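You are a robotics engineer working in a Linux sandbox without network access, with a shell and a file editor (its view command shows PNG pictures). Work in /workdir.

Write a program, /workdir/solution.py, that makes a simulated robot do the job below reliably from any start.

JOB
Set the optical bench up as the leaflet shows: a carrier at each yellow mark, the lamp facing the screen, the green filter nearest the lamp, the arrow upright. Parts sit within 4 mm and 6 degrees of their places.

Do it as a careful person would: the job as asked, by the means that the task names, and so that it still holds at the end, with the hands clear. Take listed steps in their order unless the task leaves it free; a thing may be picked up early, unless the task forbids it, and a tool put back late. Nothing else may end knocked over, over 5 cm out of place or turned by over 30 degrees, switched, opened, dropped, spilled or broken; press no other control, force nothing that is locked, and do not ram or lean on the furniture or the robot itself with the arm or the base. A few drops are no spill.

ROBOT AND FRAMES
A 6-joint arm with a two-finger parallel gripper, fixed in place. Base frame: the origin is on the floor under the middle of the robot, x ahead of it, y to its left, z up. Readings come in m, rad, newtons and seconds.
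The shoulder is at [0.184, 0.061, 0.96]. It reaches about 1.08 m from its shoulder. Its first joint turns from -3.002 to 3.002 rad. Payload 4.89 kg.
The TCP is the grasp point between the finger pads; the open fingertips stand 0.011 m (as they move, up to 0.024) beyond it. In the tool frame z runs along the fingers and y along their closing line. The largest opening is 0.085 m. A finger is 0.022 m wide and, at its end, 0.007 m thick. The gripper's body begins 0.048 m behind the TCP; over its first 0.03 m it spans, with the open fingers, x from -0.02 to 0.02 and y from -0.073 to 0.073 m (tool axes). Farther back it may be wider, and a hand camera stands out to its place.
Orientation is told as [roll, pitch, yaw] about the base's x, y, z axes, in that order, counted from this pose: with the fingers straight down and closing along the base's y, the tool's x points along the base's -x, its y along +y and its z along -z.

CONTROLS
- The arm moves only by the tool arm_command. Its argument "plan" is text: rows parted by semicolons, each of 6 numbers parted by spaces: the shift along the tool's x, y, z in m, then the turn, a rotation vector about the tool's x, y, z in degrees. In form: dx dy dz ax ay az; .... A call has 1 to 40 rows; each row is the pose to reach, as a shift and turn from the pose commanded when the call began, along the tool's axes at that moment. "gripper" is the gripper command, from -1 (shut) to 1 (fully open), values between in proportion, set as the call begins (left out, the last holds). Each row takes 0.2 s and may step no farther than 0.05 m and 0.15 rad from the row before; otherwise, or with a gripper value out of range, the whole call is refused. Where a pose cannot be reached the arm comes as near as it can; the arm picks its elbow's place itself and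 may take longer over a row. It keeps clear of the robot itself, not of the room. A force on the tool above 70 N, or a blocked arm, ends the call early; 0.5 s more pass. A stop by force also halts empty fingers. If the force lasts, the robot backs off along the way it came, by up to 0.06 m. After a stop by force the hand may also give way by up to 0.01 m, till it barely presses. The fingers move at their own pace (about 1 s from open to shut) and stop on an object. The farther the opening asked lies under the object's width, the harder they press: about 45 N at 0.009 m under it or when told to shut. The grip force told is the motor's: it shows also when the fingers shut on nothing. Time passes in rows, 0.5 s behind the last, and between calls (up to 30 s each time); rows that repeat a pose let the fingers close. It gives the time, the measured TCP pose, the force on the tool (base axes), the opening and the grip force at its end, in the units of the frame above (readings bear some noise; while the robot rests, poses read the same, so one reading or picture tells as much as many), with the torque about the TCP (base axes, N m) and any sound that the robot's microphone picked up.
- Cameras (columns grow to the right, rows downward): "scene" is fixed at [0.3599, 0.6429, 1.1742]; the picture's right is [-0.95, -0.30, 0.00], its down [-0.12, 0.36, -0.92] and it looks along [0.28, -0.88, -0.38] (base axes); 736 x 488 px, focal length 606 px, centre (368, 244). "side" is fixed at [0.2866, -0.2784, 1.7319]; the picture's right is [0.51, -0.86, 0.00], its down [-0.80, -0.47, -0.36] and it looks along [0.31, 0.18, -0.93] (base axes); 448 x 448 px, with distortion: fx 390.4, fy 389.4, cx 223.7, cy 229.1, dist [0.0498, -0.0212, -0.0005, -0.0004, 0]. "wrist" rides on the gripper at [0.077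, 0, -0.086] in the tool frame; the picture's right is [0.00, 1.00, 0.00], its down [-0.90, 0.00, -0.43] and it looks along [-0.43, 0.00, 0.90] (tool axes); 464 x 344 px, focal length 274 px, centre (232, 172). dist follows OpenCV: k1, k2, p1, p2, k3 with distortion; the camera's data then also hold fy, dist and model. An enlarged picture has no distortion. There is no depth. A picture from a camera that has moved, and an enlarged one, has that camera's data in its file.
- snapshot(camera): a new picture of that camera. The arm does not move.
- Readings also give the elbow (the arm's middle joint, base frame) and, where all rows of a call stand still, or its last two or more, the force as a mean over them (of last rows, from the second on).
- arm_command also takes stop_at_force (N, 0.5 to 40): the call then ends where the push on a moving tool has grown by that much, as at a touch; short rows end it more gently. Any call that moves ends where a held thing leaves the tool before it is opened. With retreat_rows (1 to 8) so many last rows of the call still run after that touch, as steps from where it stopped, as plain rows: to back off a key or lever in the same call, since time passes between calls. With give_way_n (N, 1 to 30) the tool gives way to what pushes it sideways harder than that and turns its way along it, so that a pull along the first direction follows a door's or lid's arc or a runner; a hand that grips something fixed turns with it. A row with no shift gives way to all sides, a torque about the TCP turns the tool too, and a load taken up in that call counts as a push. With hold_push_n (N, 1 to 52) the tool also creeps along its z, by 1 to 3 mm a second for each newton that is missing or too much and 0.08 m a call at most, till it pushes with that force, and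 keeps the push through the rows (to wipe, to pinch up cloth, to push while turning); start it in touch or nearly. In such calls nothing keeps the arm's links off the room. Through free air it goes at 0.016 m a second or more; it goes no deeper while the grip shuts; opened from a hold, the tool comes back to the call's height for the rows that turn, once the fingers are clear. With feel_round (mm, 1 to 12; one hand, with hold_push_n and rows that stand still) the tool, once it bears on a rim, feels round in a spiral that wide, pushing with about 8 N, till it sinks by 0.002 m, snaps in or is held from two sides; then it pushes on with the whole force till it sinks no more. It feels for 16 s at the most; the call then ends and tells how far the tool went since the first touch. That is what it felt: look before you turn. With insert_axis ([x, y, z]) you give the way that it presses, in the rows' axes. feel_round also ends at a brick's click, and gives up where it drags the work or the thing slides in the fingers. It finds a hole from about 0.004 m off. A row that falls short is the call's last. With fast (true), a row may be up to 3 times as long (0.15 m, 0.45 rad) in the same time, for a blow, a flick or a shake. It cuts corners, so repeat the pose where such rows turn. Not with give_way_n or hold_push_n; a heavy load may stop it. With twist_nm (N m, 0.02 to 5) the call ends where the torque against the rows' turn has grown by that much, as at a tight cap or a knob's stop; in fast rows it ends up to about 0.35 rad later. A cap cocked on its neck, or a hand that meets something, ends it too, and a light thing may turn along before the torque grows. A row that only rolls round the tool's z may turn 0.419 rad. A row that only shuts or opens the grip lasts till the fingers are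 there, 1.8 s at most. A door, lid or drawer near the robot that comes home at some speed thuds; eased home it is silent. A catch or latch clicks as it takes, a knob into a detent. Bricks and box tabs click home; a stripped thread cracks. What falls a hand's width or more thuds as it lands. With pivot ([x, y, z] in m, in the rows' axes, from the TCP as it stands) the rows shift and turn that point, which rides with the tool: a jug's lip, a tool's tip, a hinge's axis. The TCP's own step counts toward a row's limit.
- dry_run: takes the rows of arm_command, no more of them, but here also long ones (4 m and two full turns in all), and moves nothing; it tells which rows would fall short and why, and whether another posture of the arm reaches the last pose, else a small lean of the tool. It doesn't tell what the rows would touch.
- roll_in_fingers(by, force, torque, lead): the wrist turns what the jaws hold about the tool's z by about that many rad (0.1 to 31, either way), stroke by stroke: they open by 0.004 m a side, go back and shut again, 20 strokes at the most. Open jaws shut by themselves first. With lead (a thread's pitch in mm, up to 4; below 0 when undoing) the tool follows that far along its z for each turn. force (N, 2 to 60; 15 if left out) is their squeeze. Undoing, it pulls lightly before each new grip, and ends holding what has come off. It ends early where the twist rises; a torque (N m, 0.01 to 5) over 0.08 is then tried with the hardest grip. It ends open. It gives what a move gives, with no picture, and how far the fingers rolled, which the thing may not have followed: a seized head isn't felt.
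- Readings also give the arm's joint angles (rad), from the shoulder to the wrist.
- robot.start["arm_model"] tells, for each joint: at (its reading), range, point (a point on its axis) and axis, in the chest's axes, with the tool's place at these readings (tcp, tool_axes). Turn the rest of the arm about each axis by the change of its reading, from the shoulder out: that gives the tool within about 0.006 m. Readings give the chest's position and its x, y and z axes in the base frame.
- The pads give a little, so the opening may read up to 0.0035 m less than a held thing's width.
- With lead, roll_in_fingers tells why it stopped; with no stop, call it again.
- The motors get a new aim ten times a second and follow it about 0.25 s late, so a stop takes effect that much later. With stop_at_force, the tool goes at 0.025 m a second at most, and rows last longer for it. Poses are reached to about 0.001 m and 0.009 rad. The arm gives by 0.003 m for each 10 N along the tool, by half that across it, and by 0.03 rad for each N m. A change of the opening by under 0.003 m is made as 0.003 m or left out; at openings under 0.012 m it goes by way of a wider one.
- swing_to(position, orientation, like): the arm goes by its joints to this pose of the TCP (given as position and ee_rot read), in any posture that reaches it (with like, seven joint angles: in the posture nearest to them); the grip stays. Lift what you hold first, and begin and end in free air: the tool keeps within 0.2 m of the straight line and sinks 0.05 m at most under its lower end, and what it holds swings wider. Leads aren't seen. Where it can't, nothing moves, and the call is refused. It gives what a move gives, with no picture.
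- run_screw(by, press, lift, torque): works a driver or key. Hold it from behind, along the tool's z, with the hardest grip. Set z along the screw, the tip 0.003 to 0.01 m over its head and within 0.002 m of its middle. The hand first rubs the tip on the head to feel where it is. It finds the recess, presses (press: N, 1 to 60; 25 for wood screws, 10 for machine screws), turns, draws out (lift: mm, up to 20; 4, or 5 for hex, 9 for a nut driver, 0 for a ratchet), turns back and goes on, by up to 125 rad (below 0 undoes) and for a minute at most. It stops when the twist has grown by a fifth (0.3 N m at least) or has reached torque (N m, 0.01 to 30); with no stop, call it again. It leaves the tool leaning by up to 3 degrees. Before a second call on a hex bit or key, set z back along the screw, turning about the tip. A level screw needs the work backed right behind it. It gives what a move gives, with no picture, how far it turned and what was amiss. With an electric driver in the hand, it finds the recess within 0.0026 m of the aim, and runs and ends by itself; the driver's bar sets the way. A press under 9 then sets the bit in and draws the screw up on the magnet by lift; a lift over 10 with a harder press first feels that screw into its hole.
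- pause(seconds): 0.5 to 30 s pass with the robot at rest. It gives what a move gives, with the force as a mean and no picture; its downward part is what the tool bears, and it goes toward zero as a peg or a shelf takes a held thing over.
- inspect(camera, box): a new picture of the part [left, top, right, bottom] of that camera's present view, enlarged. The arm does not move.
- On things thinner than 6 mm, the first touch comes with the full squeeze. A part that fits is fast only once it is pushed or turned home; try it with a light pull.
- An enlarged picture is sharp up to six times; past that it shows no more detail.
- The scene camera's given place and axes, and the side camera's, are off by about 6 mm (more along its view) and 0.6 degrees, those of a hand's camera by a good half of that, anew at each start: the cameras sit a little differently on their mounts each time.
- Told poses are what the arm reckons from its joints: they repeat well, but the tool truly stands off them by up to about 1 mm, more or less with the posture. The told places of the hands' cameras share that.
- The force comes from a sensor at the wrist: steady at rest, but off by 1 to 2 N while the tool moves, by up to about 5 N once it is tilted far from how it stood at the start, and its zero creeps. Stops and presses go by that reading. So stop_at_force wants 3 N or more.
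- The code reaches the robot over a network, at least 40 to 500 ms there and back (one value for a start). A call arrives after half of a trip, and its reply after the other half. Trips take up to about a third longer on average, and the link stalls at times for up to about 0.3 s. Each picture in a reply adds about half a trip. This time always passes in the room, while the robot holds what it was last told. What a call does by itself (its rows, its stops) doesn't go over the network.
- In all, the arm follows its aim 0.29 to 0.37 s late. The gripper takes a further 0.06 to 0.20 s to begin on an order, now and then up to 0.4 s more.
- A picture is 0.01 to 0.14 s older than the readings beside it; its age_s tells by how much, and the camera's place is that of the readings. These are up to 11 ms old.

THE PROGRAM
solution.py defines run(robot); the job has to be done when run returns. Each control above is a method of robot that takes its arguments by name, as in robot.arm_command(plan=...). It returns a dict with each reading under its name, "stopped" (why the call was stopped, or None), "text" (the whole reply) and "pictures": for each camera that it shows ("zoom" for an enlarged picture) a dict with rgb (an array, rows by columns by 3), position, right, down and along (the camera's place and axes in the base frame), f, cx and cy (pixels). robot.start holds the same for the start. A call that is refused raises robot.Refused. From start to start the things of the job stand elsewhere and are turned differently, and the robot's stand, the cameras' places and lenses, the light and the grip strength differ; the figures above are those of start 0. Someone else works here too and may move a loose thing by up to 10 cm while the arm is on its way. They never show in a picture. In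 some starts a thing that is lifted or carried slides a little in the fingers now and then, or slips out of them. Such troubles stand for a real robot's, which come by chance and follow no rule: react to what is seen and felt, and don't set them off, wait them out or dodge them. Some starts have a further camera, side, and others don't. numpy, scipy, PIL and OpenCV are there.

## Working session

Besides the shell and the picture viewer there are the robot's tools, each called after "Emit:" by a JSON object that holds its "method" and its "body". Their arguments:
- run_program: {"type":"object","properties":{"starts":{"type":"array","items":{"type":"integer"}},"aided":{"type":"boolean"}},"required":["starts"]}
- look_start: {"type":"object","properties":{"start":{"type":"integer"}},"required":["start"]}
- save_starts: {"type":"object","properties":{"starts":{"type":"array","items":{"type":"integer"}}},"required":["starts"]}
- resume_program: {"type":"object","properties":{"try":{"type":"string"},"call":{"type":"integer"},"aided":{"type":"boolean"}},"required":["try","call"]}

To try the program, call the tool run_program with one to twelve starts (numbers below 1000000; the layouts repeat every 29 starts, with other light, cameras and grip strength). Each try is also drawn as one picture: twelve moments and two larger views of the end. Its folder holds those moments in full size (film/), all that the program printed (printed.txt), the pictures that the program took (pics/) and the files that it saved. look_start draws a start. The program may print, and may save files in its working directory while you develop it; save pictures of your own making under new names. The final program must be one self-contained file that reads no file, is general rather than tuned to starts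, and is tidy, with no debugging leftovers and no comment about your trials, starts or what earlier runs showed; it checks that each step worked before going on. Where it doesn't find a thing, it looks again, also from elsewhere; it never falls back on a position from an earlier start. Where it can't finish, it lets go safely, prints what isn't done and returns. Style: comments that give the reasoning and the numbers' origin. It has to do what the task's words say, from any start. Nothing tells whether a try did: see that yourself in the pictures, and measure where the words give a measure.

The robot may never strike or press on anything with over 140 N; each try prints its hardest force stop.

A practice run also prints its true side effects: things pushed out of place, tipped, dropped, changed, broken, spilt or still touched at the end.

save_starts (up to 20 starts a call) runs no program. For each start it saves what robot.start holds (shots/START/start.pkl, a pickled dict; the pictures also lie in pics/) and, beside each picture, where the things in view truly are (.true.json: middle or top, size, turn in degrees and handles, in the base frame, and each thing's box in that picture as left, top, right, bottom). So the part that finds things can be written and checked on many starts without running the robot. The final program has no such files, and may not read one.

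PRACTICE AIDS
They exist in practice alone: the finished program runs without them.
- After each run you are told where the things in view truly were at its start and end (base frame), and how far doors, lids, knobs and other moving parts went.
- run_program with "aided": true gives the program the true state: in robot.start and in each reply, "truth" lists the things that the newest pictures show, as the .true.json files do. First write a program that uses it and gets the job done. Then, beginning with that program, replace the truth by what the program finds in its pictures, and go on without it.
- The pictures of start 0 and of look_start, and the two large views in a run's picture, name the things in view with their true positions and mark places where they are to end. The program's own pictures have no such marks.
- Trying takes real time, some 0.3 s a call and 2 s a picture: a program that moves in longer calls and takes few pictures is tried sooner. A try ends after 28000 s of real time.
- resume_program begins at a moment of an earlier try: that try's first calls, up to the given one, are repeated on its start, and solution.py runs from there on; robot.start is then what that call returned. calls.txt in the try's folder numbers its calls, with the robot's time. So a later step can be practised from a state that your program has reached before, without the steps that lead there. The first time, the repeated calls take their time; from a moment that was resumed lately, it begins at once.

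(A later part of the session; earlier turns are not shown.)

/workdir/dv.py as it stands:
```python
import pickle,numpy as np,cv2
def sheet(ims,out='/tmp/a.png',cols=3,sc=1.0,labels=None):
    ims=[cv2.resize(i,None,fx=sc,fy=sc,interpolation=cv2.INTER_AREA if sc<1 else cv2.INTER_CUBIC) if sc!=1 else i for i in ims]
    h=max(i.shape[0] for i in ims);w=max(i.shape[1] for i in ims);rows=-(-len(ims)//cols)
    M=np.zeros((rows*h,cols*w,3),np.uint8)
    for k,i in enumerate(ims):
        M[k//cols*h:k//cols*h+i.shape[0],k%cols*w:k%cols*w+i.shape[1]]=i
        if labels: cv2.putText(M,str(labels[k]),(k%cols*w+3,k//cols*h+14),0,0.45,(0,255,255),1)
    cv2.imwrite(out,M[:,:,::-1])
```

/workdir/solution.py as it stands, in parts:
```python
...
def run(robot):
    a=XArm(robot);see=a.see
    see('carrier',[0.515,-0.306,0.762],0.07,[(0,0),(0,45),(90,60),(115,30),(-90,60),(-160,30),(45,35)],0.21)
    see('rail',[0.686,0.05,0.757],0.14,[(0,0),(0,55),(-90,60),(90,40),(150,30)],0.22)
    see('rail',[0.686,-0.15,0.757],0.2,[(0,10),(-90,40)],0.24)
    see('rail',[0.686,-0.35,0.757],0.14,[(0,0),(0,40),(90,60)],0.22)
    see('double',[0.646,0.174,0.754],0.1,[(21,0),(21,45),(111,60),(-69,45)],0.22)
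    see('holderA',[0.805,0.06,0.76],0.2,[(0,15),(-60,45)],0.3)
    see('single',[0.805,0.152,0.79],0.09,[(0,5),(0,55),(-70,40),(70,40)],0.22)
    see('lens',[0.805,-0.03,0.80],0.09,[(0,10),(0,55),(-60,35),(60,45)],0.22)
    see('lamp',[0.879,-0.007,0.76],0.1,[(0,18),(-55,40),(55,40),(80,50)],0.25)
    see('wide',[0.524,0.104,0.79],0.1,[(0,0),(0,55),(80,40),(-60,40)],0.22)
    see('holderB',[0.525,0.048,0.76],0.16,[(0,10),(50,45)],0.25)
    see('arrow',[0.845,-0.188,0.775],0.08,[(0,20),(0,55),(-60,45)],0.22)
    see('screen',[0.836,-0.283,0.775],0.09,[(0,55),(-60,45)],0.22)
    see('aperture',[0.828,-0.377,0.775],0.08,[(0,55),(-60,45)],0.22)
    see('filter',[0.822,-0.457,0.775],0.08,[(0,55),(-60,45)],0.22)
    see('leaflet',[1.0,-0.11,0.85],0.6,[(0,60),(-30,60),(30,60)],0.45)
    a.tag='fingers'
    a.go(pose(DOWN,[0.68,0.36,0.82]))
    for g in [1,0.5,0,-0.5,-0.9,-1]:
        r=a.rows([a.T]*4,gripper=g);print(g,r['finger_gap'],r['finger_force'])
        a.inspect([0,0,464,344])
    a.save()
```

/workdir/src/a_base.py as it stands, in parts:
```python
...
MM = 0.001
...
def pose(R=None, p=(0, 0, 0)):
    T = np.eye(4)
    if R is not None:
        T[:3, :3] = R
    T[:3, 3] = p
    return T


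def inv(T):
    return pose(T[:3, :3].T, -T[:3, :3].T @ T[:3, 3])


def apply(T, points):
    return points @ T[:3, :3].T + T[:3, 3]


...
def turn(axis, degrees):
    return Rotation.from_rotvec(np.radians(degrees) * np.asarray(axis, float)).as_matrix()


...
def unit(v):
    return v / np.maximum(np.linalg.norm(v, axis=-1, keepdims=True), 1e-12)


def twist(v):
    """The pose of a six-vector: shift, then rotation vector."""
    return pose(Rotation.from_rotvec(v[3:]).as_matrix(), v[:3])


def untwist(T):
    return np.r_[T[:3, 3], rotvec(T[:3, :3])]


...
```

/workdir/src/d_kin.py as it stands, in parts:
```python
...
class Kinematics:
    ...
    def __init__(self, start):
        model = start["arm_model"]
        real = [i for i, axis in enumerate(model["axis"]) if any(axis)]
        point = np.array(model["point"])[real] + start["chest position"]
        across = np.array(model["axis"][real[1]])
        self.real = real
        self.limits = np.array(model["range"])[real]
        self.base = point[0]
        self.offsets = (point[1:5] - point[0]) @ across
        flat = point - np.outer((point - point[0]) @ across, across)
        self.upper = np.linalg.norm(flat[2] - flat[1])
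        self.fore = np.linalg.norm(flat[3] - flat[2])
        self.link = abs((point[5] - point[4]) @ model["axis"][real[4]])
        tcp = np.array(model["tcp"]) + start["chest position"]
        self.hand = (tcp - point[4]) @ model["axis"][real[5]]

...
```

```bash
cd /workdir; cat > src/b_shape.py <<'E'

# ---------------------------------------------------------------- solid shapes

class Piece:
    """A convex solid of one colour, given by its corners in mm."""

    def __init__(self, corners, colour=None):
        self.corners = np.asarray(corners, float) * MM
        self.colour = colour
        self.middle = (self.corners.min(0) + self.corners.max(0)) / 2
        self.radius = np.linalg.norm(self.corners - self.middle, axis=1).max()
        self.hull = ConvexHull(self.corners)
        planes = self.hull.equations
        self.planes = planes[np.unique(planes.round(5) + 0.0, axis=0, return_index=True)[1]]

    def gap(self, points):
        """Distance of points outside the solid (a lower bound); below zero inside."""
        return (points @ self.planes[:, :3].T + self.planes[:, 3]).max(-1)

    def blocks(self, points, eye):
        """Which of the sight lines from the points to the eye pass through the solid."""
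        start = points @ self.planes[:, :3].T + self.planes[:, 3]
        end = self.planes[:, :3] @ eye + self.planes[:, 3]
        with np.errstate(divide="ignore", invalid="ignore"):
            cross = start / (start - end)
        enter = np.where(start > 0, np.where(end > 0, np.inf, cross), 0).max(1)
        leave = np.where((start <= 0) & (end > 0), cross, 1).min(1)
        return enter < leave

    def edges(self):
        """Each edge as its two ends and the normals of its two faces."""
        for i, triangle in enumerate(self.hull.simplices):
            for k, j in enumerate(self.hull.neighbors[i]):
                n1, n2 = self.hull.equations[i, :3], self.hull.equations[j, :3]
                if j > i and n1 @ n2 < 0.9999:
                    a, b = self.corners[np.delete(triangle, k)]
                    yield a, b, n1, n2

    def skin(self, step):
        """Points spread evenly over the faces, with their normals."""
        corners = self.corners[self.hull.simplices]
        sides = corners[:, 1:] - corners[:, :1]
        area = np.linalg.norm(np.cross(sides[:, 0], sides[:, 1]), axis=1) / 2
        k = np.arange(int(area.sum() / step**2) + 1) + 0.5
        face = np.searchsorted(np.cumsum(area), k / len(k) * area.sum())
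        uv = np.outer(k, [0.7549, 0.5698]) % 1      # a low-discrepancy sequence
        uv = np.where(uv.sum(1, keepdims=True) > 1, 1 - uv, uv)
        points = corners[face, 0] + np.einsum("nk,nkd->nd", uv, sides[face])
        return points, self.hull.equations[face, :3]


def block(x, y, z, colour=None):
    """A box; each extent is (from, to), or one number for a half width."""
    spans = [(-s, s) if np.isscalar(s) else s for s in (x, y, z)]
    return Piece(list(itertools.product(*spans)), colour)


def circle(radius, y, height, n=36):
    """Corners of a polygon round an axis along y, sized to straddle the true circle."""
    a = np.arange(n) * 2 * np.pi / n
    r = radius * 2 / (1 + np.cos(np.pi / n))
    return np.column_stack([r * np.cos(a), np.full(n, y), height + r * np.sin(a)])


def drum(profile, height, colour=None):
    """A round solid along y from its (radius, y) profile."""
    return Piece(np.vstack([circle(r, y, height) for r, y in profile]), colour)


def outline(points, normal, closed=True):
    """Lines that are drawn or cut on a face: corners in mm, and the face's normal."""
    points = np.asarray(points, float) * MM
    ends = np.roll(points, -1, 0)
    return [(a, b, normal) for a, b in zip(points, ends)][:None if closed else -1]


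class Shape:
    """Convex pieces and drawn lines, sampled once for the camera and for collision tests."""

    def __init__(self, pieces, lines=(), step=2 * MM):
        self.pieces = pieces
        self.corners = np.vstack([p.corners for p in pieces])
        self.middle = (self.corners.min(0) + self.corners.max(0)) / 2
        self.radius = np.linalg.norm(self.corners - self.middle, axis=1).max()
        edges = [e for p in pieces for e in p.edges()] + [(a, b, n, n) for a, b, n in lines]
        rows = []
        for a, b, n1, n2 in edges:
            n = int(np.ceil(np.linalg.norm(b - a) / step))
            rows += [(a + (b - a) * (i + 0.5) / n, unit(b - a), n1, n2) for i in range(n)]
        points, along, n1, n2 = np.array(rows).transpose(1, 0, 2)
        bend = np.sum(n1 * n2, 1)
        drawn = bend > 0.99999
        # Where pieces join, an edge is real only if the solid round it is not flat or whole.
        side = unit(n1 + n2)
        ring = [points + 0.2 * MM * (np.cos(a) * side + np.sin(a) * np.cross(along, side))
                for a in (np.arange(16) + 0.5) * np.pi / 8]
        filled = sum(self.gap(r) < 0 for r in ring)
        alone = sum((np.sum((r - points) * n1, 1) < 0) & (np.sum((r - points) * n2, 1) < 0)
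                    for r in ring)
        keep = drawn | (filled == alone) | ((filled != 8) & (filled != 16))
        self.points, self.along, self.n1, self.n2 = points[keep], along[keep], n1[keep], n2[keep]
        # The facets of a round face show only where they form its outline.
        self.round = (~drawn & (bend > 0.95))[keep]

        skins = [p.skin(1.5 * step) for p in pieces]
        points, normals = (np.vstack(s) for s in zip(*skins))
        colours = np.concatenate([[p.colour or ""] * len(s[0]) for p, s in zip(pieces, skins)])
        keep = self.gap(points + 0.2 * MM * normals) > 0
        self.skin, self.normals, self.colours = points[keep], normals[keep], colours[keep]

    def gap(self, points):
        return np.min([p.gap(points) for p in self.pieces], axis=0)


def hidden(points, eye, solids):
    """Which points the eye cannot see for the solids, a list of (pieces, pose)."""
    out = np.zeros(len(points), bool)
    for pieces, T in solids:
        local, origin = apply(inv(T), points), apply(inv(T), eye)
        rays = unit(local - origin)
        for piece in pieces:
            to = piece.middle - origin
            near = np.flatnonzero(to @ to - (rays @ to)**2 < piece.radius**2)
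            if len(near):
                out[near] |= piece.blocks(local[near], origin)
    return out

E
cat > src/e_vision.py <<'E'

# ---------------------------------------------------------------- pictures

class View:
    """One picture of the hand camera, with the places of camera and hand."""

    def __init__(self, picture, opening, mount):
        self.rgb = picture["rgb"].astype(np.float32)
        axes = np.column_stack([picture[k] for k in ("right", "down", "along")])
        self.told = pose(Rotation.from_matrix(axes).as_matrix(), picture["position"])
        self.tool = self.told @ inv(CAMERA)
        self.camera = self.told @ mount
        self.f, self.centre = picture["f"], np.array([picture["cx"], picture["cy"]]) - 0.5
        self.size = np.array(self.rgb.shape[1::-1])
        self.hand = (finger_pieces(opening), self.tool)
        self.smooth = cv2.GaussianBlur(self.rgb, (0, 0), 0.8)
        self.slopes = [cv2.Sobel(self.smooth, -1, i, 1 - i, scale=1 / 8) for i in (1, 0)]

    def project(self, points):
        """Pixels and depths of points in the base frame."""
        local = apply(inv(self.camera), points)
        depth = np.maximum(local[..., 2], 1e-3)
        return local[..., :2] / depth[..., None] * self.f + self.centre, depth

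    def rays(self, pixels):
        local = (np.asarray(pixels, float) - self.centre) / self.f
        return np.concatenate([local, np.ones_like(local[..., :1])], -1) @ self.camera[:3, :3].T

    def onto(self, pixels, height):
        """Where the pixels' rays meet a level plane."""
        rays, eye = self.rays(pixels), self.camera[:3, 3]
        return eye + rays * (height - eye[2]) / np.minimum(rays[..., 2:], -1e-3)

    def sees(self, points, solids, border=3):
        pixels = self.project(points)[0]
        seen = ((pixels > border) & (pixels < self.size - 1 - border)).all(1)
        eye = self.camera[:3, 3]
        # Starting 0.4 mm along the sight line keeps a face from hiding its own points.
        lifted = points[seen] + 0.4 * MM * unit(eye - points[seen])
        seen[seen] = ~hidden(lifted, eye, [self.hand] + solids)
        return seen

    def edges(self, shape, T, solids):
        """The edge points of a shape that show: place in the shape, pixel, unit normal in the
        picture, depth, and whether they lie on a piece's outline."""
        to_eye = apply(inv(T), self.camera[:3, 3]) - shape.points
        front1, front2 = np.sum(to_eye * shape.n1, 1) > 0, np.sum(to_eye * shape.n2, 1) > 0
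        rim = front1 != front2
        end_on = np.abs(np.sum(unit(to_eye) * shape.along, 1)) > 0.97
        k = np.flatnonzero((rim | (front1 & ~shape.round)) & ~end_on)
        k = k[self.sees(apply(T, shape.points[k]), [(shape.pieces, T)] + solids)]
        pixels, depth = self.project(apply(T, shape.points[k]))
        ahead = self.project(apply(T, shape.points[k] + 0.1 * MM * shape.along[k]))[0]
        return shape.points[k], pixels, unit(ahead - pixels)[:, ::-1] * [1, -1], depth, rim[k]

    def steps(self, pixels, normals, reach, most=4):
        """The strongest colour steps across each edge point, within `reach` pixels: their
        offsets along the normal, and strengths from 0 to 1."""
        offsets = np.arange(-reach - 1, reach + 2, dtype=np.float32)
        tangents = normals[:, ::-1] * [1, -1]
        grid = pixels[:, None] + offsets[:, None] * normals[:, None]
        dx, dy = (sum(sample(s, grid + k * tangents[:, None]) for k in (-1.5, 0, 1.5)) / 3
                  for s in self.slopes)
        across, aslant = (np.linalg.norm(dx * v[:, None, :1] + dy * v[:, None, 1:], axis=2)
                          for v in (normals, tangents))
        # Contrast counts against the local brightness, so black on grey is an edge too.
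        contrast = np.maximum(across - 1.5 * aslant, 0) / (sample(self.smooth, grid).mean(2) + 40)
        before, here, after = across[:, :-2], across[:, 1:-1], across[:, 2:]
        contrast = np.where((here > before) & (here >= after), contrast[:, 1:-1], 0)
        exact = offsets[1:-1] + 0.5 * (before - after) / np.minimum(before - 2 * here + after, -1e-6)
        best = np.argsort(-contrast, axis=1)[:, :most]
        contrast = np.take_along_axis(contrast, best, 1)
        # The cameras' grain gives contrasts of about 0.01.
        return np.take_along_axis(exact, best, 1), contrast**2 / (contrast**2 + 0.03**2)


def sample(image, pixels):
    """Bilinear lookup; `pixels` is rows by columns by 2."""
    return cv2.remap(image, pixels.astype(np.float32), None, cv2.INTER_LINEAR,
                     borderMode=cv2.BORDER_REPLICATE)


# ---------------------------------------------------------------- fitting shapes to pictures

class Matches:
    """The edges of one shape in one view, each with the colour steps found near it."""

    def __init__(self, view, shape, T, solids, reach):
        self.view = view
        self.points, pixels, self.normals, depth, self.rim = view.edges(shape, T, solids)
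        self.scale = depth / view.f                     # metres a pixel
        self.places = self.strength = np.zeros((0, 1))
        if len(pixels):
            offsets, self.strength = view.steps(pixels, self.normals,
                                                int(reach / np.median(self.scale)) + 2)
            self.places = np.sum(pixels * self.normals, 1)[:, None] + offsets

    def misses(self, T, blur):
        """For each edge point the miss (m) to its likeliest step, and that step's weight."""
        pixels = self.view.project(apply(T, self.points))[0]
        miss = (self.places - np.sum(pixels * self.normals, 1)[:, None]) * self.scale[:, None]
        blur = np.maximum(blur, 0.7 * self.scale)[:, None]
        weight = self.strength * np.exp(-0.5 * (miss / blur)**2)
        best = np.arange(len(miss)), weight.argmax(1)
        return miss[best], weight[best]

    def gradient(self, T, frame):
        """How each edge point moves across its edge for a small twist about `frame`."""
        points = apply(T, self.points)
        local = apply(inv(self.view.camera), points)
        slope = np.c_[self.normals, -np.sum(self.normals * local[:, :2], 1) / local[:, 2]]
        slope = slope @ self.view.camera[:3, :3].T @ frame[:3, :3]
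        return np.c_[slope, np.cross(apply(inv(frame), points), slope)]


def refine(shape, T, views, solids, play, frame=None, blurs=(2, 1.2, 0.7, 0.4, 0.3), prior=None):
    """Fit a shape's pose to the colour steps in the views. `play` is how far it may be from
    the prior pose, as standard deviations (3 x mm, 3 x degrees) in `frame`: level axes through
    its middle unless given. Returns the pose and the share of its edges that were found."""
    prior = T if prior is None else prior
    frame = pose(p=apply(prior, shape.middle)) if frame is None else frame
    stiffness = np.diag(1 / (np.asarray(play) * np.repeat([MM, np.pi / 180], 3))**2)
    for blur in np.array(blurs) * MM:
        matches = [Matches(view, shape, T, solids, 2.5 * blur) for view in views]
        for _ in range(3):
            H = stiffness.copy()
            g = -stiffness @ untwist(inv(frame) @ T @ inv(prior) @ frame)
            for m in matches:
                miss, weight = m.misses(T, blur)
                J = m.gradient(T, frame)
                # Neighbouring points share their errors: about five count as one.
                weight = weight / (5 * np.maximum(blur, m.scale)**2)
                H += (J.T * weight) @ J
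                g += (J.T * weight) @ miss
            T = frame @ twist(np.linalg.solve(H, g)) @ inv(frame) @ T
    found = np.concatenate([m.misses(T, 0.5 * MM)[1] for m in matches])
    counts = np.concatenate([np.where(m.rim, 1, 0.4) for m in matches])
    return T, float(found @ counts / (counts.sum() + 5))

E
cat > src/c_hand.py <<'E'

# ---------------------------------------------------------------- the hand

# The hand camera in the tool frame, as built; its true seat is measured at each start.
CAMERA = pose(np.column_stack([Y, unit(np.array([-0.9031, 0, -0.4294])),
                               unit(np.array([-0.4294, 0, 0.9031]))]), (0.0768, 0, -0.086))
FULL_OPENING = 0.085


def fingertip(opening):
    """How far the fingertips stand beyond the TCP. The fingers swing on links 57.5 mm long,
    which gives the stated 11 mm when open and 24 mm when shut."""
    return np.sqrt(0.0575**2 - (0.037 - (FULL_OPENING - opening) / 2)**2) - 0.033


def finger_pieces(opening):
    """Pads, finger bones and links at an opening, in the tool frame."""
    y, z = opening / 2 / MM, fingertip(opening) / MM

    def slab(half_width, section, side):
        return Piece([(x, side * a, b) for x in (-half_width, half_width) for a, b in section])

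    knuckle = 55.5 + 6.6 * opening / FULL_OPENING, -64 - 24 * opening / FULL_OPENING
    pieces = []
    for side in (1, -1):
        pieces += [
            slab(11, [(y, z), (y + 7, z), (y + 7, z - 38), (y, z - 38)], side),
            slab(8, [(y + 7, z - 1), (y + 9, z - 3), (y + 14, z - 38), (y + 7, z - 38)], side),
            slab(14, [(y + 1, z - 38), (y + 14, z - 36), (y + 31, z - 47), (y + 30, z - 57),
                      (y + 1, z - 50)], side),
            slab(20, [(y + 1, z - 42), (y + 11, z - 39), (y + 15, z - 48), (20, -82), (6, -76)],
                 side),
            slab(12, [(y + 19, z - 51), (y + 31, z - 47), (knuckle[0] + 11, knuckle[1]),
                      (knuckle[0] - 6, knuckle[1] - 6)], side)]
    return pieces

E
cat > dims.py <<'E'
# scratch: parametric models for measuring
exec(open('src/a_base.py').read())
for f in ['b_shape','c_hand','d_kin','e_vision']: exec(open(f'src/{f}.py').read())
def sq(h,z): return [(-h,-h,z),(h,-h,z),(h,h,z),(-h,h,z)]
def post(d,top): return Piece(sq(d['tip'],0)+sq(d['post'],d['taper'])+sq(d['post'],top))
def carrier(d):
    P=[block(d['x'],(s*d['ch'],s*d['y']),(0,d['chz'])) for s in (1,-1)]+[block(d['x'],d['y'],(d['chz'],d['deck'])),block(d['t'],d['t'],(d['deck'],d['top']))]
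    Ls=outline(sq(d['hole'],d['top']),Z)
    for s in (1,-1):
        for x in (-d['w'],d['w']):
            Ls+=outline([(x,s*d['t'],d['deck']),(x,s*d['y'],d['deck'])],Z,False)+outline([(x,s*d['y'],3),(x,s*d['y'],d['deck'])],s*Y,False)
    return P,Ls
def frame(d,grooves):
    P=[post(d,d['bar0']),block(d['w'],d['t'],(d['bar0'],d['bar1']))];Ls=[]
    for s in (1,-1):
        P.append(block((s*d['gx'],s*d['w']),d['t'],(d['bar1'],d['top'])))
        ys=[-d['t']]+[g+k*d['g'] for g in grooves for k in (-1,1)]+[d['t']]
        for a,b in zip(ys[::2],ys[1::2]): P.append(block((s*d['in'],s*d['gx']),(a,b),(d['bar1'],d['top'])))
    return P,Ls
def lens(d):
    r,t,c=d['r'],d['t'],d['c']
    P=[post(d,d['h']-r+1),drum([(r-c,-t),(r,c-t),(r,t-c),(r-c,t)],d['h'])]
    return P,outline(circle(d['ri'],t,d['h']),Y)+outline(circle(d['ri'],-t,d['h']),-Y)
def lamp(d):
    P=[post(d,d['h']-d['r']+1),drum([(d['rb'],d['y0']),(d['r'],d['y1']),(d['r'],d['y2'])],d['h']),drum([(d['R'],d['y2']),(d['R'],d['y3']),(d['Rf'],d['y4'])],d['h'])]
    return P,outline(circle(d['rg'],d['y4'],d['h']),Y)
def slide(d): return [block(d['w'],d['t'],(0,d['h']))],[]
def rail(d):
    r,c=d['r'],d['c']
    P=[block(d['L'],(d['y0'],d['y1']),(d['z0'],d['z1'])),Piece([(x,s*a,b) for x in (-d['Lr'],d['Lr']) for s in (1,-1) for a,b in [(r,d['z1']),(r,d['top']-d['cz']),(r-c,d['top'])]])]
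    P+=[block((s*d['f0'],s*d['f1']),(d['fy0'],d['fy1']),(0,d['z0'])) for s in (1,-1)]
    Ls=[]
    for k in range(5):
        m=d['m%d'%k]
        for s in (-1,1): Ls+=outline([(m+s*d['mw'],d['y0']+1,d['z1']),(m+s*d['mw'],-r-1,d['z1'])],Z,False)
    return P,Ls
def holder(d,holes):
    Ls=[]
    for x in holes: Ls+=outline(np.array(sq(d['hole'],d['h']))+[x,0,0],Z)
    return [block(d['L'],d['w'],(0,d['h']))],Ls
def board(d): return [block(d['w'],(0,3),(0,d['h']))],[]
PD=dict(tip=3.,post=5.,taper=3.)
MODELS=dict(
 carrier=(carrier,dict(x=18,y=20,ch=12.5,chz=12,deck=20,t=11,top=44,hole=6,w=0.8)),
 single=(lambda d:frame(d,[0]),dict(PD,w=29.5,t=6,bar0=34,bar1=40,top=78,gx=25.7,g=2.1,**{'in':21.5})),
 wide=(lambda d:frame(d,[0]),dict(PD,w=44.5,t=6,bar0=34,bar1=40,top=78,gx=40.7,g=2.1,**{'in':36.5})),
 double=(lambda d:frame(d,[-d['s'],d['s']]),dict(PD,w=29.5,t=14,bar0=34,bar1=40,top=78,gx=25.7,g=2.1,s=8,**{'in':21.5})),
 lens=(lens,dict(PD,r=28,t=6,c=1,h=65,ri=20)),
 lamp=(lamp,dict(PD,h=65,r=21.5,R=22.5,rb=18,y0=-31,y1=-27,y2=21,y3=30,y4=31,Rf=21.5,rg=18)),
 arrow=(slide,dict(w=25,t=1.5,h=56)),filter=(slide,dict(w=25,t=1.5,h=56)),aperture=(slide,dict(w=25,t=1.5,h=56)),screen=(slide,dict(w=40,t=1.5,h=60)),
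 rail=(rail,dict(L=255,Lr=250,y0=-47,y1=30,z0=10,z1=16,r=12,c=2,cz=2,top=34,f0=220,f1=250,fy0=-55,fy1=45,mw=18,m0=-200,m1=-120,m2=-45,m3=20,m4=175)),
 holderA=(lambda d:holder(d,[-d['a'],0,d['a']]),dict(L=120,w=28,h=24,hole=5.5,a=91)),
 holderB=(lambda d:holder(d,[-d['a'],d['a']]),dict(L=90,w=28,h=24,hole=5.5,a=56)),
 rack=(lambda d:holder(d,[]),dict(L=170,w=20,h=16,hole=5)),
 leaflet=(board,dict(w=200,h=320)),
)
def build(n,d=None):
    f,d0=MODELS[n];P,Ls=f(d or d0);return Shape(P,Ls,step=(1.5*MM if n not in('rail','leaflet','rack','holderA','holderB') else 3*MM))
def draw(view,items,solids=None,sc=1):
    im=view.rgb.astype(np.uint8).copy()
    if sc!=1: im=cv2.resize(im,None,fx=sc,fy=sc,interpolation=cv2.INTER_CUBIC)
    for k,(sh,T) in enumerate(items):
        oth=[(s.pieces,U) for j,(s,U) in enumerate(items) if j!=k]
        P,px,n,dp,rim=view.edges(sh,T,oth)
        for p,r in zip((px+0.5)*sc-0.5,rim): cv2.circle(im,(int(p[0]*16),int(p[1]*16)),12,(0,255,0) if r else (0,255,255),-1,cv2.LINE_AA,4)
    return im
def centred(n,R,c,sh): return pose(R,np.array(c)-R@sh.middle)
E
cat > m1.py <<'E'
from dv import *
exec(open('dims.py').read())
L=pickle.load(open('runs/008_start0/log.pkl','rb'))
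V=[View(l['pic'],l['last']['finger_gap'],np.eye(4)) for l in L]
S={n:build(n) for n in MODELS}
W={}
def put(n,yaw,c,tilt=0,roll=0): W[n]=centred(n,turn(Z,yaw)@turn(Y,roll)@turn(X,tilt),c,S[n])
put('carrier',-92,[0.515,-0.306,0.762]);put('rail',-90,[0.686,-0.149,0.757]);put('single',-90,[0.805,0.152,0.784]);put('lens',-90,[0.805,-0.03,0.791])
put('wide',-89,[0.524,0.104,0.784]);put('double',21,[0.646,0.174,0.754],90);put('lamp',12+0,[0.879,-0.007,0.756],0,74)
W['lamp']=centred('lamp',turn(Z,12)@turn(Y,74)@turn(Z,180),[0.879,-0.007,0.756],S['lamp'])
for n,c in dict(arrow=[0.845,-0.188,0.771],screen=[0.836,-0.283,0.773],aperture=[0.828,-0.377,0.771],filter=[0.822,-0.457,0.771]).items(): put(n,-95,c)
put('holderA',-90,[0.805,0.06,0.752]);put('holderB',-89,[0.525,0.048,0.752]);put('rack',-95,[0.8335,-0.3225,0.748]);put('leaflet',-88,[1.047,-0.109,0.873],-40)
pickle.dump(W,open('W0.pkl','wb'))
idx=[0,2,7,9,12,14,17,21,28,31,41,49]
sheet([draw(V[i],[(S[n],W[n]) for n in W]) for i in idx],cols=3,labels=idx)
E
python3 m1.py
```

```text
(no output)
```

View /tmp/a.png

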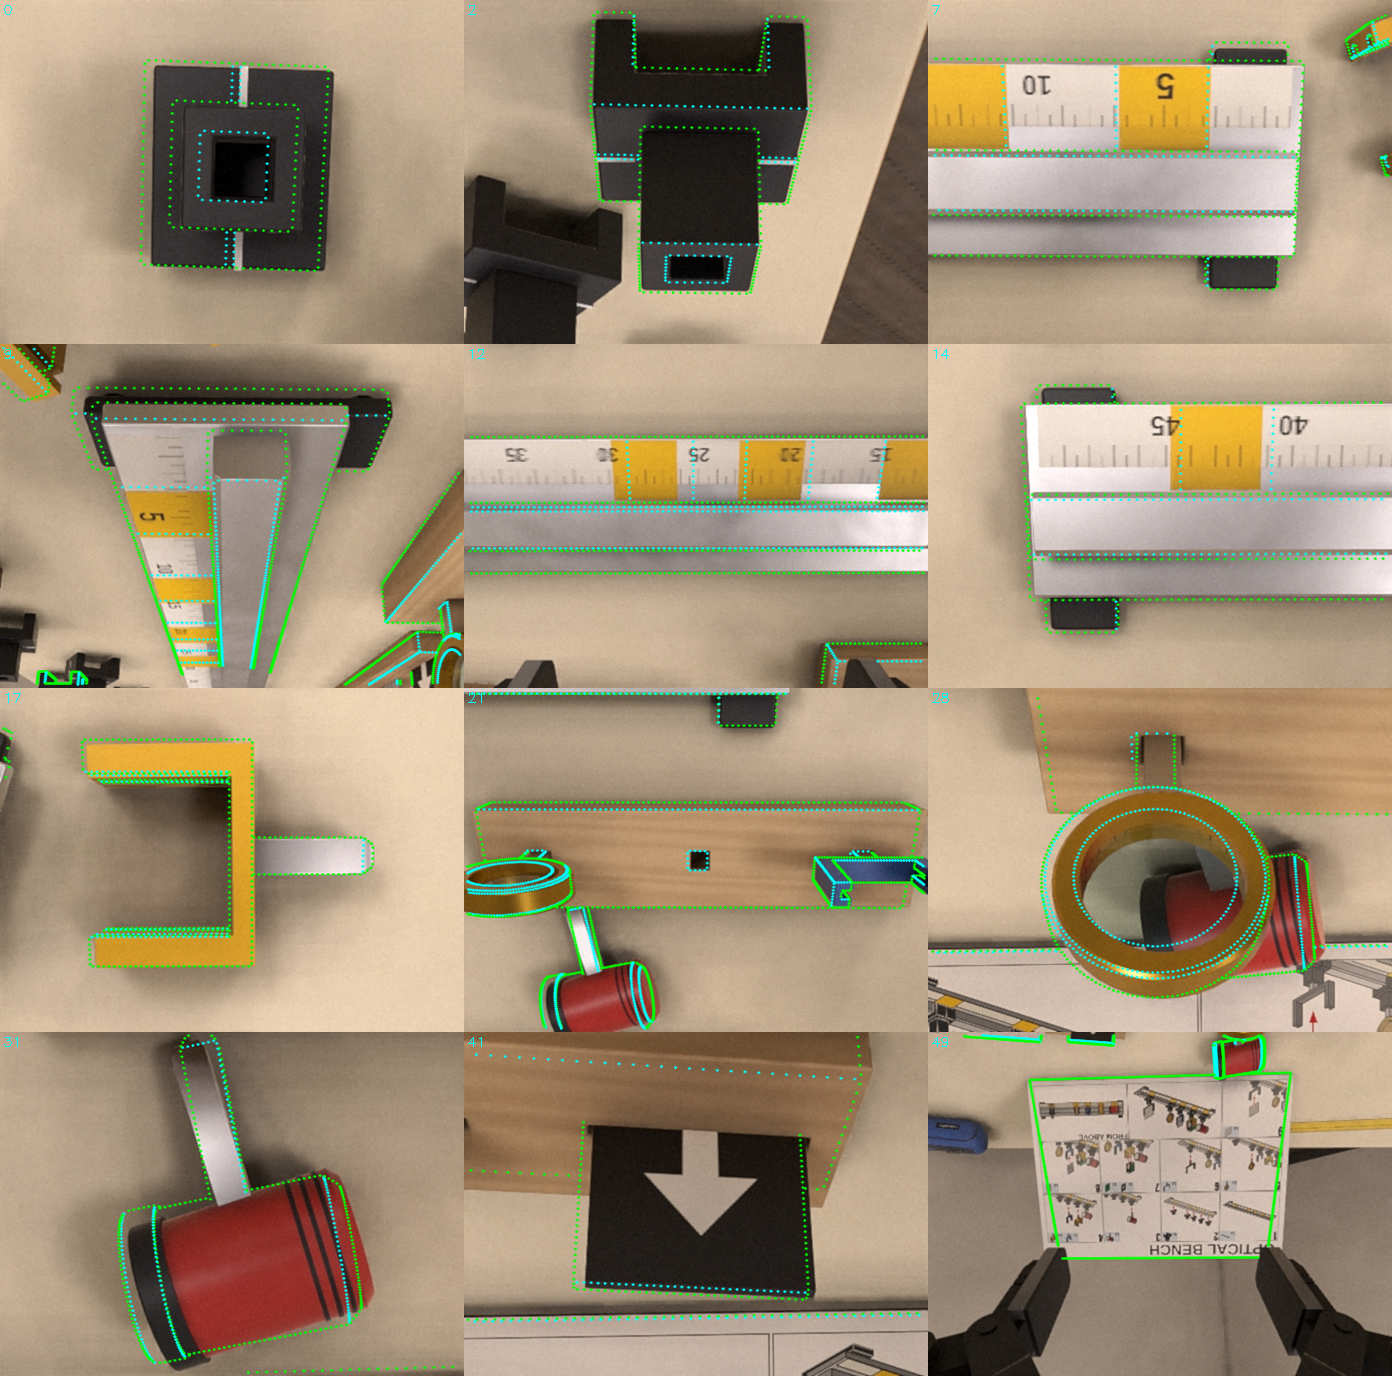

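```bash
cd /workdir; cat > m2.py <<'E'
from dv import *
import sys
exec(open('dims.py').read())
np.set_printoptions(suppress=True,linewidth=160,precision=2)
L=pickle.load(open('runs/008_start0/log.pkl','rb'))[:52]
V=[View(l['pic'],l['last']['finger_gap'],np.eye(4)) for l in L]
W=pickle.load(open('W0.pkl','rb'))
D={n:dict(MODELS[n][1]) for n in MODELS}
D['rail'].update(m2=-42,m3=26,m4=179,z0=8,z1=14)
D['leaflet'].update(w=200,h=325)
def corners(n,d):
    P,Ls=MODELS[n][0](d);return np.vstack([p.corners for p in P]+[np.array([a,b]) for a,b,_ in Ls]),P,Ls
def dimjac(n,d):
    C,P,Ls=corners(n,d);E=[];o=0
    for p in P:
        for a,b,_,_ in p.edges(): E.append((o+np.argmin(np.linalg.norm(p.corners-a,axis=1)),o+np.argmin(np.linalg.norm(p.corners-b,axis=1))))
        o+=len(p.corners)
    for _ in Ls: E.append((o,o+1));o+=2
    E=np.array(E);J=np.array([(corners(n,dict(d,**{k:d[k]+0.01}))[0]-C)/0.01 for k in d])
    def f(pts):
        a,b=C[E[:,0]],C[E[:,1]];t=np.clip(np.einsum('ned,ed->ne',pts[:,None]-a,b-a)/np.sum((b-a)**2,1),0,1)
        k=np.linalg.norm(a+t[...,None]*(b-a)-pts[:,None],axis=2).argmin(1);t=t[np.arange(len(k)),k]
        return J[:,E[k,0]]*(1-t)[:,None]+J[:,E[k,1]]*t[:,None]
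    return f
use={n:[i for i,l in enumerate(L) if l['tag']==n] for n in MODELS}
use['rack']=[40,41,42,43,44,45,46,47,48];use['holderA']+=use['single']+use['lens'];use['holderB']+=use['wide']
names=list(MODELS);mount=np.eye(4);dV=[np.eye(4) for v in V]
for it,blur in enumerate([2.5,2,2,1.5,1.2,1,1,0.7,0.7,0.5,0.5,0.35,0.35,0.25,0.25,0.2,0.2]):
    blur*=MM
    S={n:build(n,D[n]) for n in names}
    off={};N=6+6*len(V)
    for n in names: off[n]=N;N+=6+len(D[n])
    H=np.zeros((N,N));g=np.zeros(N);q={}
    for i,v in enumerate(V): v.camera=v.told@mount@dV[i]
    for n in names:
        dj=dimjac(n,D[n]);T=W[n];fr=pose(p=apply(T,S[n].middle));q[n]=[]
        bl=blur*(5 if n=='leaflet' else 2 if n=='rack' else 1)
        for i in use[n]:
            m=Matches(V[i],S[n],T,[(S[k].pieces,W[k]) for k in names if k!=n and k not in('leaflet',)],2.5*bl)
            if not len(m.points): continue
            miss,w=m.misses(T,bl);q[n].append(w.mean());w=w/(5*np.maximum(bl,m.scale)**2)
            Jc=-m.gradient(T,V[i].camera);Jp=m.gradient(T,fr);Jd=np.einsum('knd,nd->nk',dj(m.points),m.gradient(T,T)[:,:3])
            J=np.c_[Jc*(n not in('leaflet','rack')),Jc,Jp,Jd];ix=np.r_[0:6,6+6*i:12+6*i,off[n]:off[n]+6+len(D[n])]
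            H[np.ix_(ix,ix)]+=(J.T*w)@J;g[ix]+=(J.T*w)@miss
        o=off[n];sd=np.r_[[5*MM]*3,[0.05]*3,[(0.01 if it<4 else 0.6 if n not in('leaflet','rack') else 5)]*len(D[n])]
        H[range(o,o+len(sd)),range(o,o+len(sd))]+=1/sd**2
    for i in range(len(V)):
        sd=np.r_[[0.2*MM]*3,[0.0003]*3];ix=np.arange(6+6*i,12+6*i);H[ix,ix]+=1/sd**2;g[ix]-=untwist(dV[i])/sd**2
    H[range(6),range(6)]+=1/np.r_[[5*MM]*3,[0.01]*3]**2
    x=np.linalg.solve(H,g);mount=mount@twist(x[:6])
    for i in range(len(V)): dV[i]=dV[i]@twist(x[6+6*i:12+6*i])
    for n in names:
        fr=pose(p=apply(W[n],S[n].middle));o=off[n];W[n]=fr@twist(x[o:o+6])@inv(fr)@W[n]
        for k,key in enumerate(D[n]): D[n][key]+=x[o+6+k]
    print(it,untwist(mount)*1000,np.std([untwist(d) for d in dV],0)*1000,flush=True)
S={n:build(n,D[n]) for n in names}
for n in names:
    print(n,apply(W[n],S[n].middle)*1000,W[n][:3,3]*1000,Rotation.from_matrix(W[n][:3,:3]).as_euler('ZYX',degrees=True),np.array(q[n]));print('    ',{k:round(float(v),2) for k,v in D[n].items()})
pickle.dump((W,D,mount,dV),open('W1.pkl','wb'))
for i,v in enumerate(V): v.camera=v.told@mount@dV[i]
idx=[0,2,9,19,23,28,31,34,37,41,46,49]
sheet([draw(V[i],[(S[n],W[n]) for n in W]) for i in idx],cols=3,labels=idx)
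E
time python3 m2.py
```

```text
0 [-0.79  1.93 -2.26  6.21  1.03  0.21] [0.03 0.04 0.01 0.02 0.02 0.  ]
1 [-1.31  2.64 -3.22  7.74  2.1   0.53] [0.03 0.05 0.02 0.03 0.01 0.01]
2 [-1.63  2.79 -3.85  7.53  3.04  1.26] [0.03 0.06 0.02 0.03 0.02 0.01]
3 [-1.77  2.61 -4.2   6.31  3.44  1.65] [0.04 0.08 0.02 0.05 0.02 0.01]
4 [-1.8   1.85 -3.7   3.34  3.47  2.06] [0.04 0.08 0.02 0.04 0.02 0.01]
5 [-1.87  1.29 -3.67  0.79  3.66  2.69] [0.05 0.07 0.02 0.04 0.02 0.01]
6 [-1.88  1.05 -3.54 -0.14  3.69  3.04] [0.05 0.06 0.02 0.04 0.03 0.01]
7 [-1.9   0.91 -3.31 -0.63  3.75  3.21] [0.07 0.07 0.03 0.05 0.03 0.01]
8 [-1.9   0.84 -3.07 -0.73  3.73  3.24] [0.07 0.07 0.03 0.05 0.03 0.01]
9 [-1.92  0.83 -2.99 -0.72  3.83  3.38] [0.08 0.08 0.04 0.05 0.04 0.02]
10 [-1.93  0.82 -2.95 -0.72  3.86  3.43] [0.08 0.08 0.04 0.05 0.04 0.02]
11 [-1.95  0.82 -2.93 -0.67  3.93  3.52] [0.09 0.09 0.05 0.06 0.05 0.02]
12 [-1.95  0.83 -2.92 -0.6   3.94  3.5 ] [0.09 0.09 0.05 0.06 0.05 0.02]
13 [-1.96  0.84 -2.94 -0.59  3.99  3.52] [0.1  0.09 0.05 0.06 0.05 0.02]
14 [-1.96  0.83 -2.95 -0.62  3.99  3.47] [0.1  0.09 0.05 0.06 0.05 0.02]
15 [-1.95  0.84 -2.98 -0.65  3.98  3.45] [0.1  0.09 0.05 0.06 0.05 0.02]
16 [-1.95  0.84 -3.01 -0.67  3.96  3.42] [0.1  0.09 0.05 0.06 0.05 0.02]
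carrier [ 515.94 -305.24  762.52] [ 516.01 -305.23  740.85] [-91.8    0.04   0.18] [0.77 0.77 0.75 0.7  0.7  0.7  0.63]
     {'x': 17.85, 'y': 19.85, 'ch': 12.55, 'chz': 11.59, 'deck': 19.53, 't': 10.77, 'top': 43.34, 'hole': 5.64, 'w': 0.83}
single [805.8  153.03 784.29] [805.81 153.02 745.35] [-89.95  -0.01   0.01] [0.72 0.7  0.75 0.75]
     {'tip': 3.0, 'post': 4.96, 'taper': 3.0, 'w': 29.31, 't': 5.91, 'bar0': 34.45, 'bar1': 39.67, 'top': 77.89, 'gx': 25.59, 'g': 2.01, 'in': 21.15}
wide [524.94 104.67 784.34] [525.   104.57 745.36] [-88.66  -0.16   0.08] [0.72 0.64 0.7 ]
     {'tip': 3.0, 'post': 4.85, 'taper': 3.0, 'w': 44.27, 't': 5.89, 'bar0': 34.25, 'bar1': 39.81, 'top': 77.94, 'gx': 40.57, 'g': 1.97, 'in': 36.26}
double [646.8  174.16 754.32] [632.59 210.4  754.31] [21.4   0.   89.99] [0.63 0.77 0.66 0.68]
     {'tip': 3.12, 'post': 4.97, 'taper': 2.61, 'w': 29.44, 't': 13.84, 'bar0': 33.91, 'bar1': 39.88, 'top': 77.84, 'gx': 25.55, 'g': 2.04, 's': 9.21, 'in': 21.07}
lens [805.95 -29.07 791.81] [805.9  -29.1  745.32] [-89.98  -0.04  -0.05] [0.68 0.67 0.71 0.74]
     {'tip': 3.0, 'post': 4.94, 'taper': 3.0, 'r': 27.92, 't': 6.0, 'c': 0.97, 'h': 65.0, 'ri': 20.9}
lamp [880.12  -6.98 756.32] [840.1  -19.66 744.31] [-167.57  -73.97    6.29] [0.67 0.7  0.69 0.66]
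     {'tip': 3.11, 'post': 4.92, 'taper': 2.89, 'h': 64.94, 'r': 21.11, 'R': 22.32, 'rb': 17.95, 'y0': -29.97, 'y1': -24.05, 'y2': 21.95, 'y3': 31.47, 'y4': 32.01, 'Rf': 21.72, 'rg': 17.99}
arrow [ 845.53 -187.4   771.31] [ 846.41 -187.46  743.32] [-94.96   0.04   1.79] [0.8  0.94 0.74]
     {'w': 24.85, 't': 1.47, 'h': 56.0}
filter [ 823.2 -456.4  771.1] [ 822.25 -456.31  743.12] [-94.92   0.03  -1.95] [0.84 0.79]
     {'w': 24.88, 't': 1.42, 'h': 56.0}
aperture [ 828.71 -376.4   771.33] [ 829.48 -376.44  743.34] [-95.01   0.06   1.57] [0.74 0.67]
     {'w': 25.0, 't': 1.43, 'h': 56.0}
screen [ 837.19 -281.85  773.24] [ 838.05 -281.91  743.25] [-95.06   0.03   1.66] [0.83 0.83]
     {'w': 39.97, 't': 1.51, 'h': 60.0}
rail [ 686.76 -148.62  758.85] [ 690.81 -148.64  743.13] [-90.17  -0.01   0.01] [0.79 0.64 0.51 0.83 0.61 0.69 0.68 0.75 0.61 0.73]
     {'L': 254.61, 'Lr': 249.94, 'y0': -45.55, 'y1': 29.35, 'z0': 7.16, 'z1': 15.02, 'r': 11.97, 'c': 2.41, 'cz': 2.68, 'top': 31.44, 'f0': 220.44, 'f1': 249.49, 'fy0': -53.37, 'fy1': 45.28, 'mw': 17.93, 'm0': -200.14, 'm1': -119.97, 'm2': -39.75, 'm3': 27.88, 'm4': 180.08}
holderA [805.72  61.   752.19] [805.77  60.98 740.32] [-89.97  -0.07   0.2 ] [0.7  0.8  0.67 0.64 0.62 0.53 0.61 0.54 0.71 0.71]
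     {'L': 124.8, 'w': 27.73, 'h': 23.75, 'hole': 5.81, 'a': 90.33}
holderB [526.21  48.75 752.4 ] [526.21  48.73 740.63] [-88.61  -0.09  -0.01] [0.67 0.84 0.49 0.75 0.84]
     {'L': 89.71, 'w': 27.85, 'h': 23.55, 'hole': 5.73, 'a': 56.07}
rack [ 828.5  -321.5   755.49] [ 831.4  -321.75  747.89] [-95.02   0.07  20.99] [0.58 0.65 0.49 0.61 0.66 0.87 0.57 0.81 0.4 ]
     {'L': 168.93, 'w': 18.18, 'h': 16.29, 'hole': 5.0}
leaflet [1044.85 -109.29  875.77] [ 944.69 -112.52  753.86] [-88.13   0.02 -38.88] [0.53 0.56 0.64]
     {'w': 202.33, 'h': 315.6}
real	0m24.828s
user	0m30.029s
sys	0m1.073s
```

View /tmp/a.png

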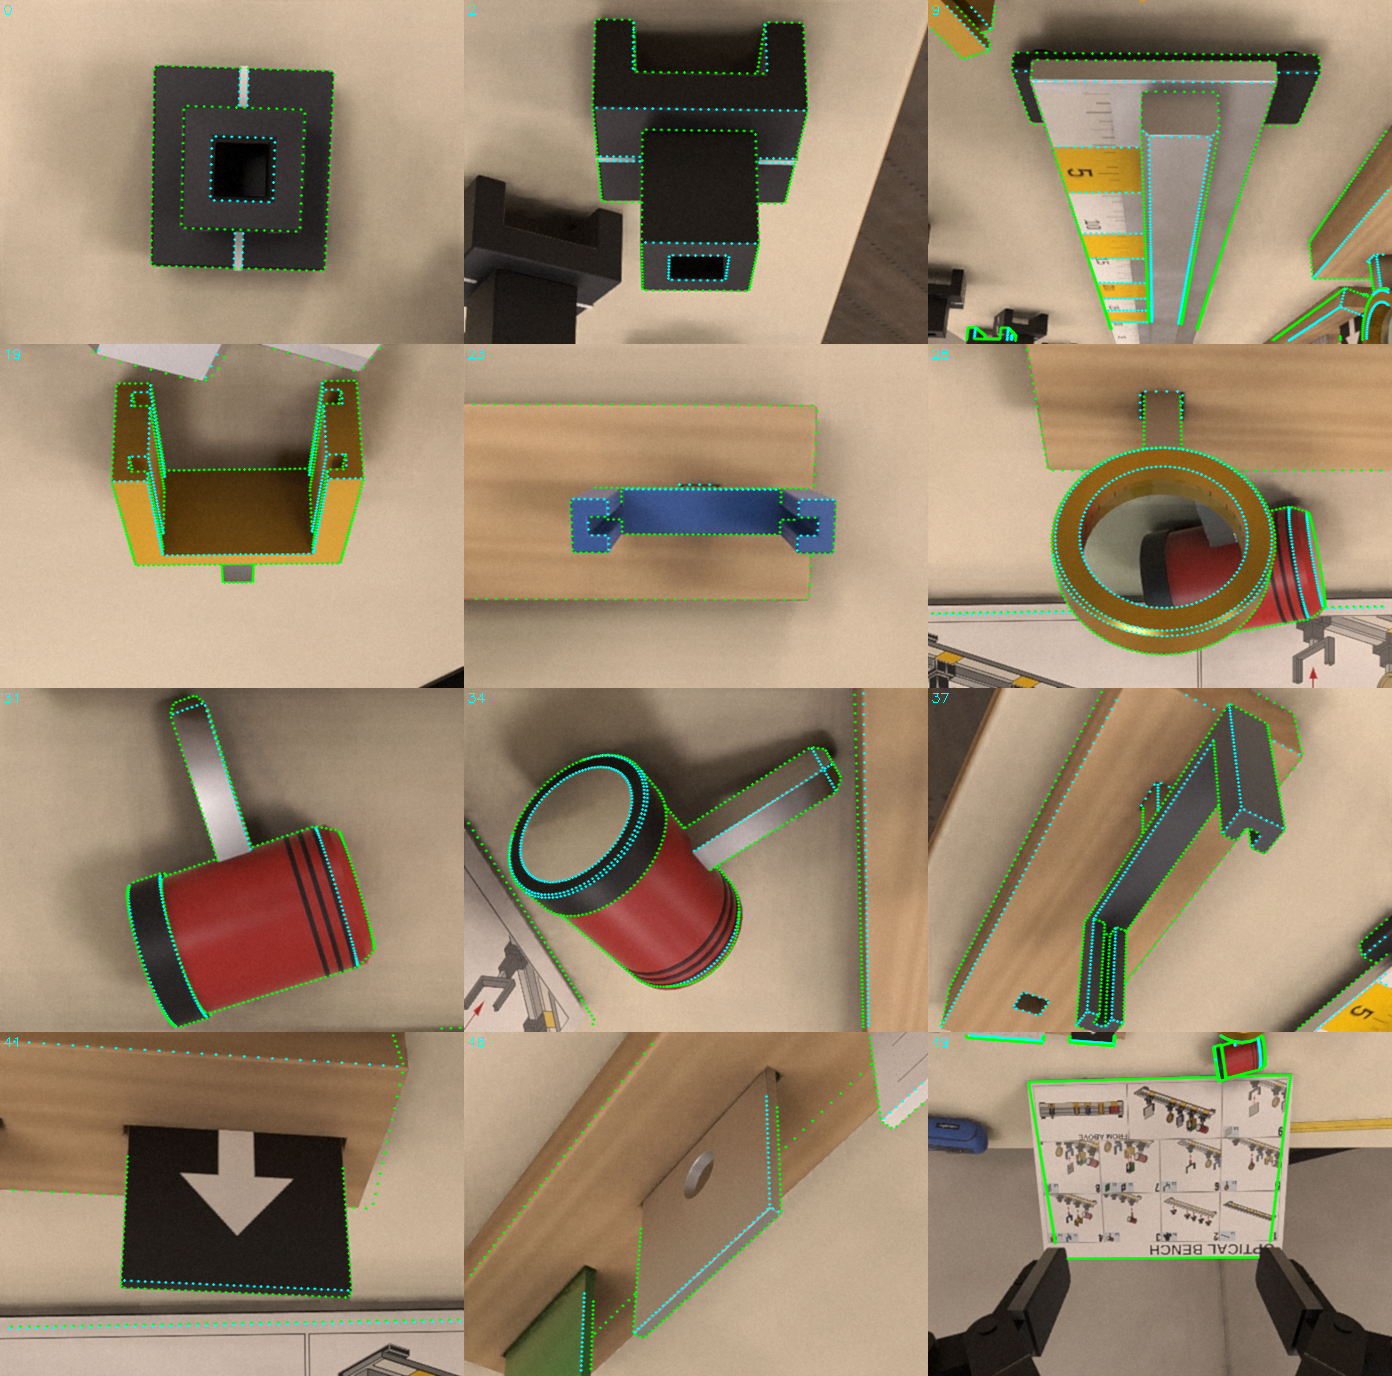

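```bash
cd /workdir; cat shots/*/pics/*.true.json | grep -o '{"name": "[a-z ]*"' | sort | uniq -c; cat shots/*/pics/*.true.json | grep -o '{"name": "bench leaflet[^}]*}' | head -5;  cat shots/*/pics/*.true.json | grep -o '{"name": "[a-z ]*\(rack\|holder\|stand\)[^}]*}' | cut -c1-130 | awk '{print $2,$3,$9,$10,$11}' | sort | uniq -c
cat > m3.py <<'E'
from dv import *
exec(open('dims.py').read())
np.set_printoptions(suppress=True,linewidth=160,precision=2)
L=pickle.load(open('runs/008_start0/log.pkl','rb'))
W,D,mount,dV=pickle.load(open('W1.pkl','rb'))
V=[View(l['pic'],l['last']['finger_gap'],mount) for l in L]
def grid(i,sc=1.5):
    im=cv2.resize(L[i]['pic']['rgb'],None,fx=sc,fy=sc,interpolation=cv2.INTER_CUBIC)
    for u in range(0,464,50):
        for v in range(0,344,50):
            cv2.drawMarker(im,(int(u*sc),int(v*sc)),(255,0,255),0,6,1)
    return im
def ortho(i,z,x0,x1,y0,y1,res=0.5*MM):
    xs=np.arange(x1,x0,-res);ys=np.arange(y1,y0,-res);P=np.stack(np.broadcast_arrays(xs[:,None],ys[None],z),-1)
    return sample(V[i].rgb,V[i].project(P)[0]).astype(np.uint8)
sheet([grid(i) for i in (49,50,40,48)],cols=2,labels=[49,50,40,48])
E
python3 m3.py
```

```text
     87 {"name": "aperture plate"
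     87 {"name": "arrow target"
     87 {"name": "bench lamp"
     87 {"name": "bench rail"
     87 {"name": "colour filter"
     87 {"name": "double frame"
     87 {"name": "mounted lens"
     87 {"name": "picture screen"
      3 {"name": "plate holder"
     63 {"name": "post holder"
    435 {"name": "rail carrier"
     87 {"name": "single frame"
     87 {"name": "wide frame"
      3 "plate holder", [0.34, 0.052, 0.017],
     60 "post holder", [0.18, 0.056, 0.024],
      3 "post holder", [0.25, 0.056, 0.024],
```

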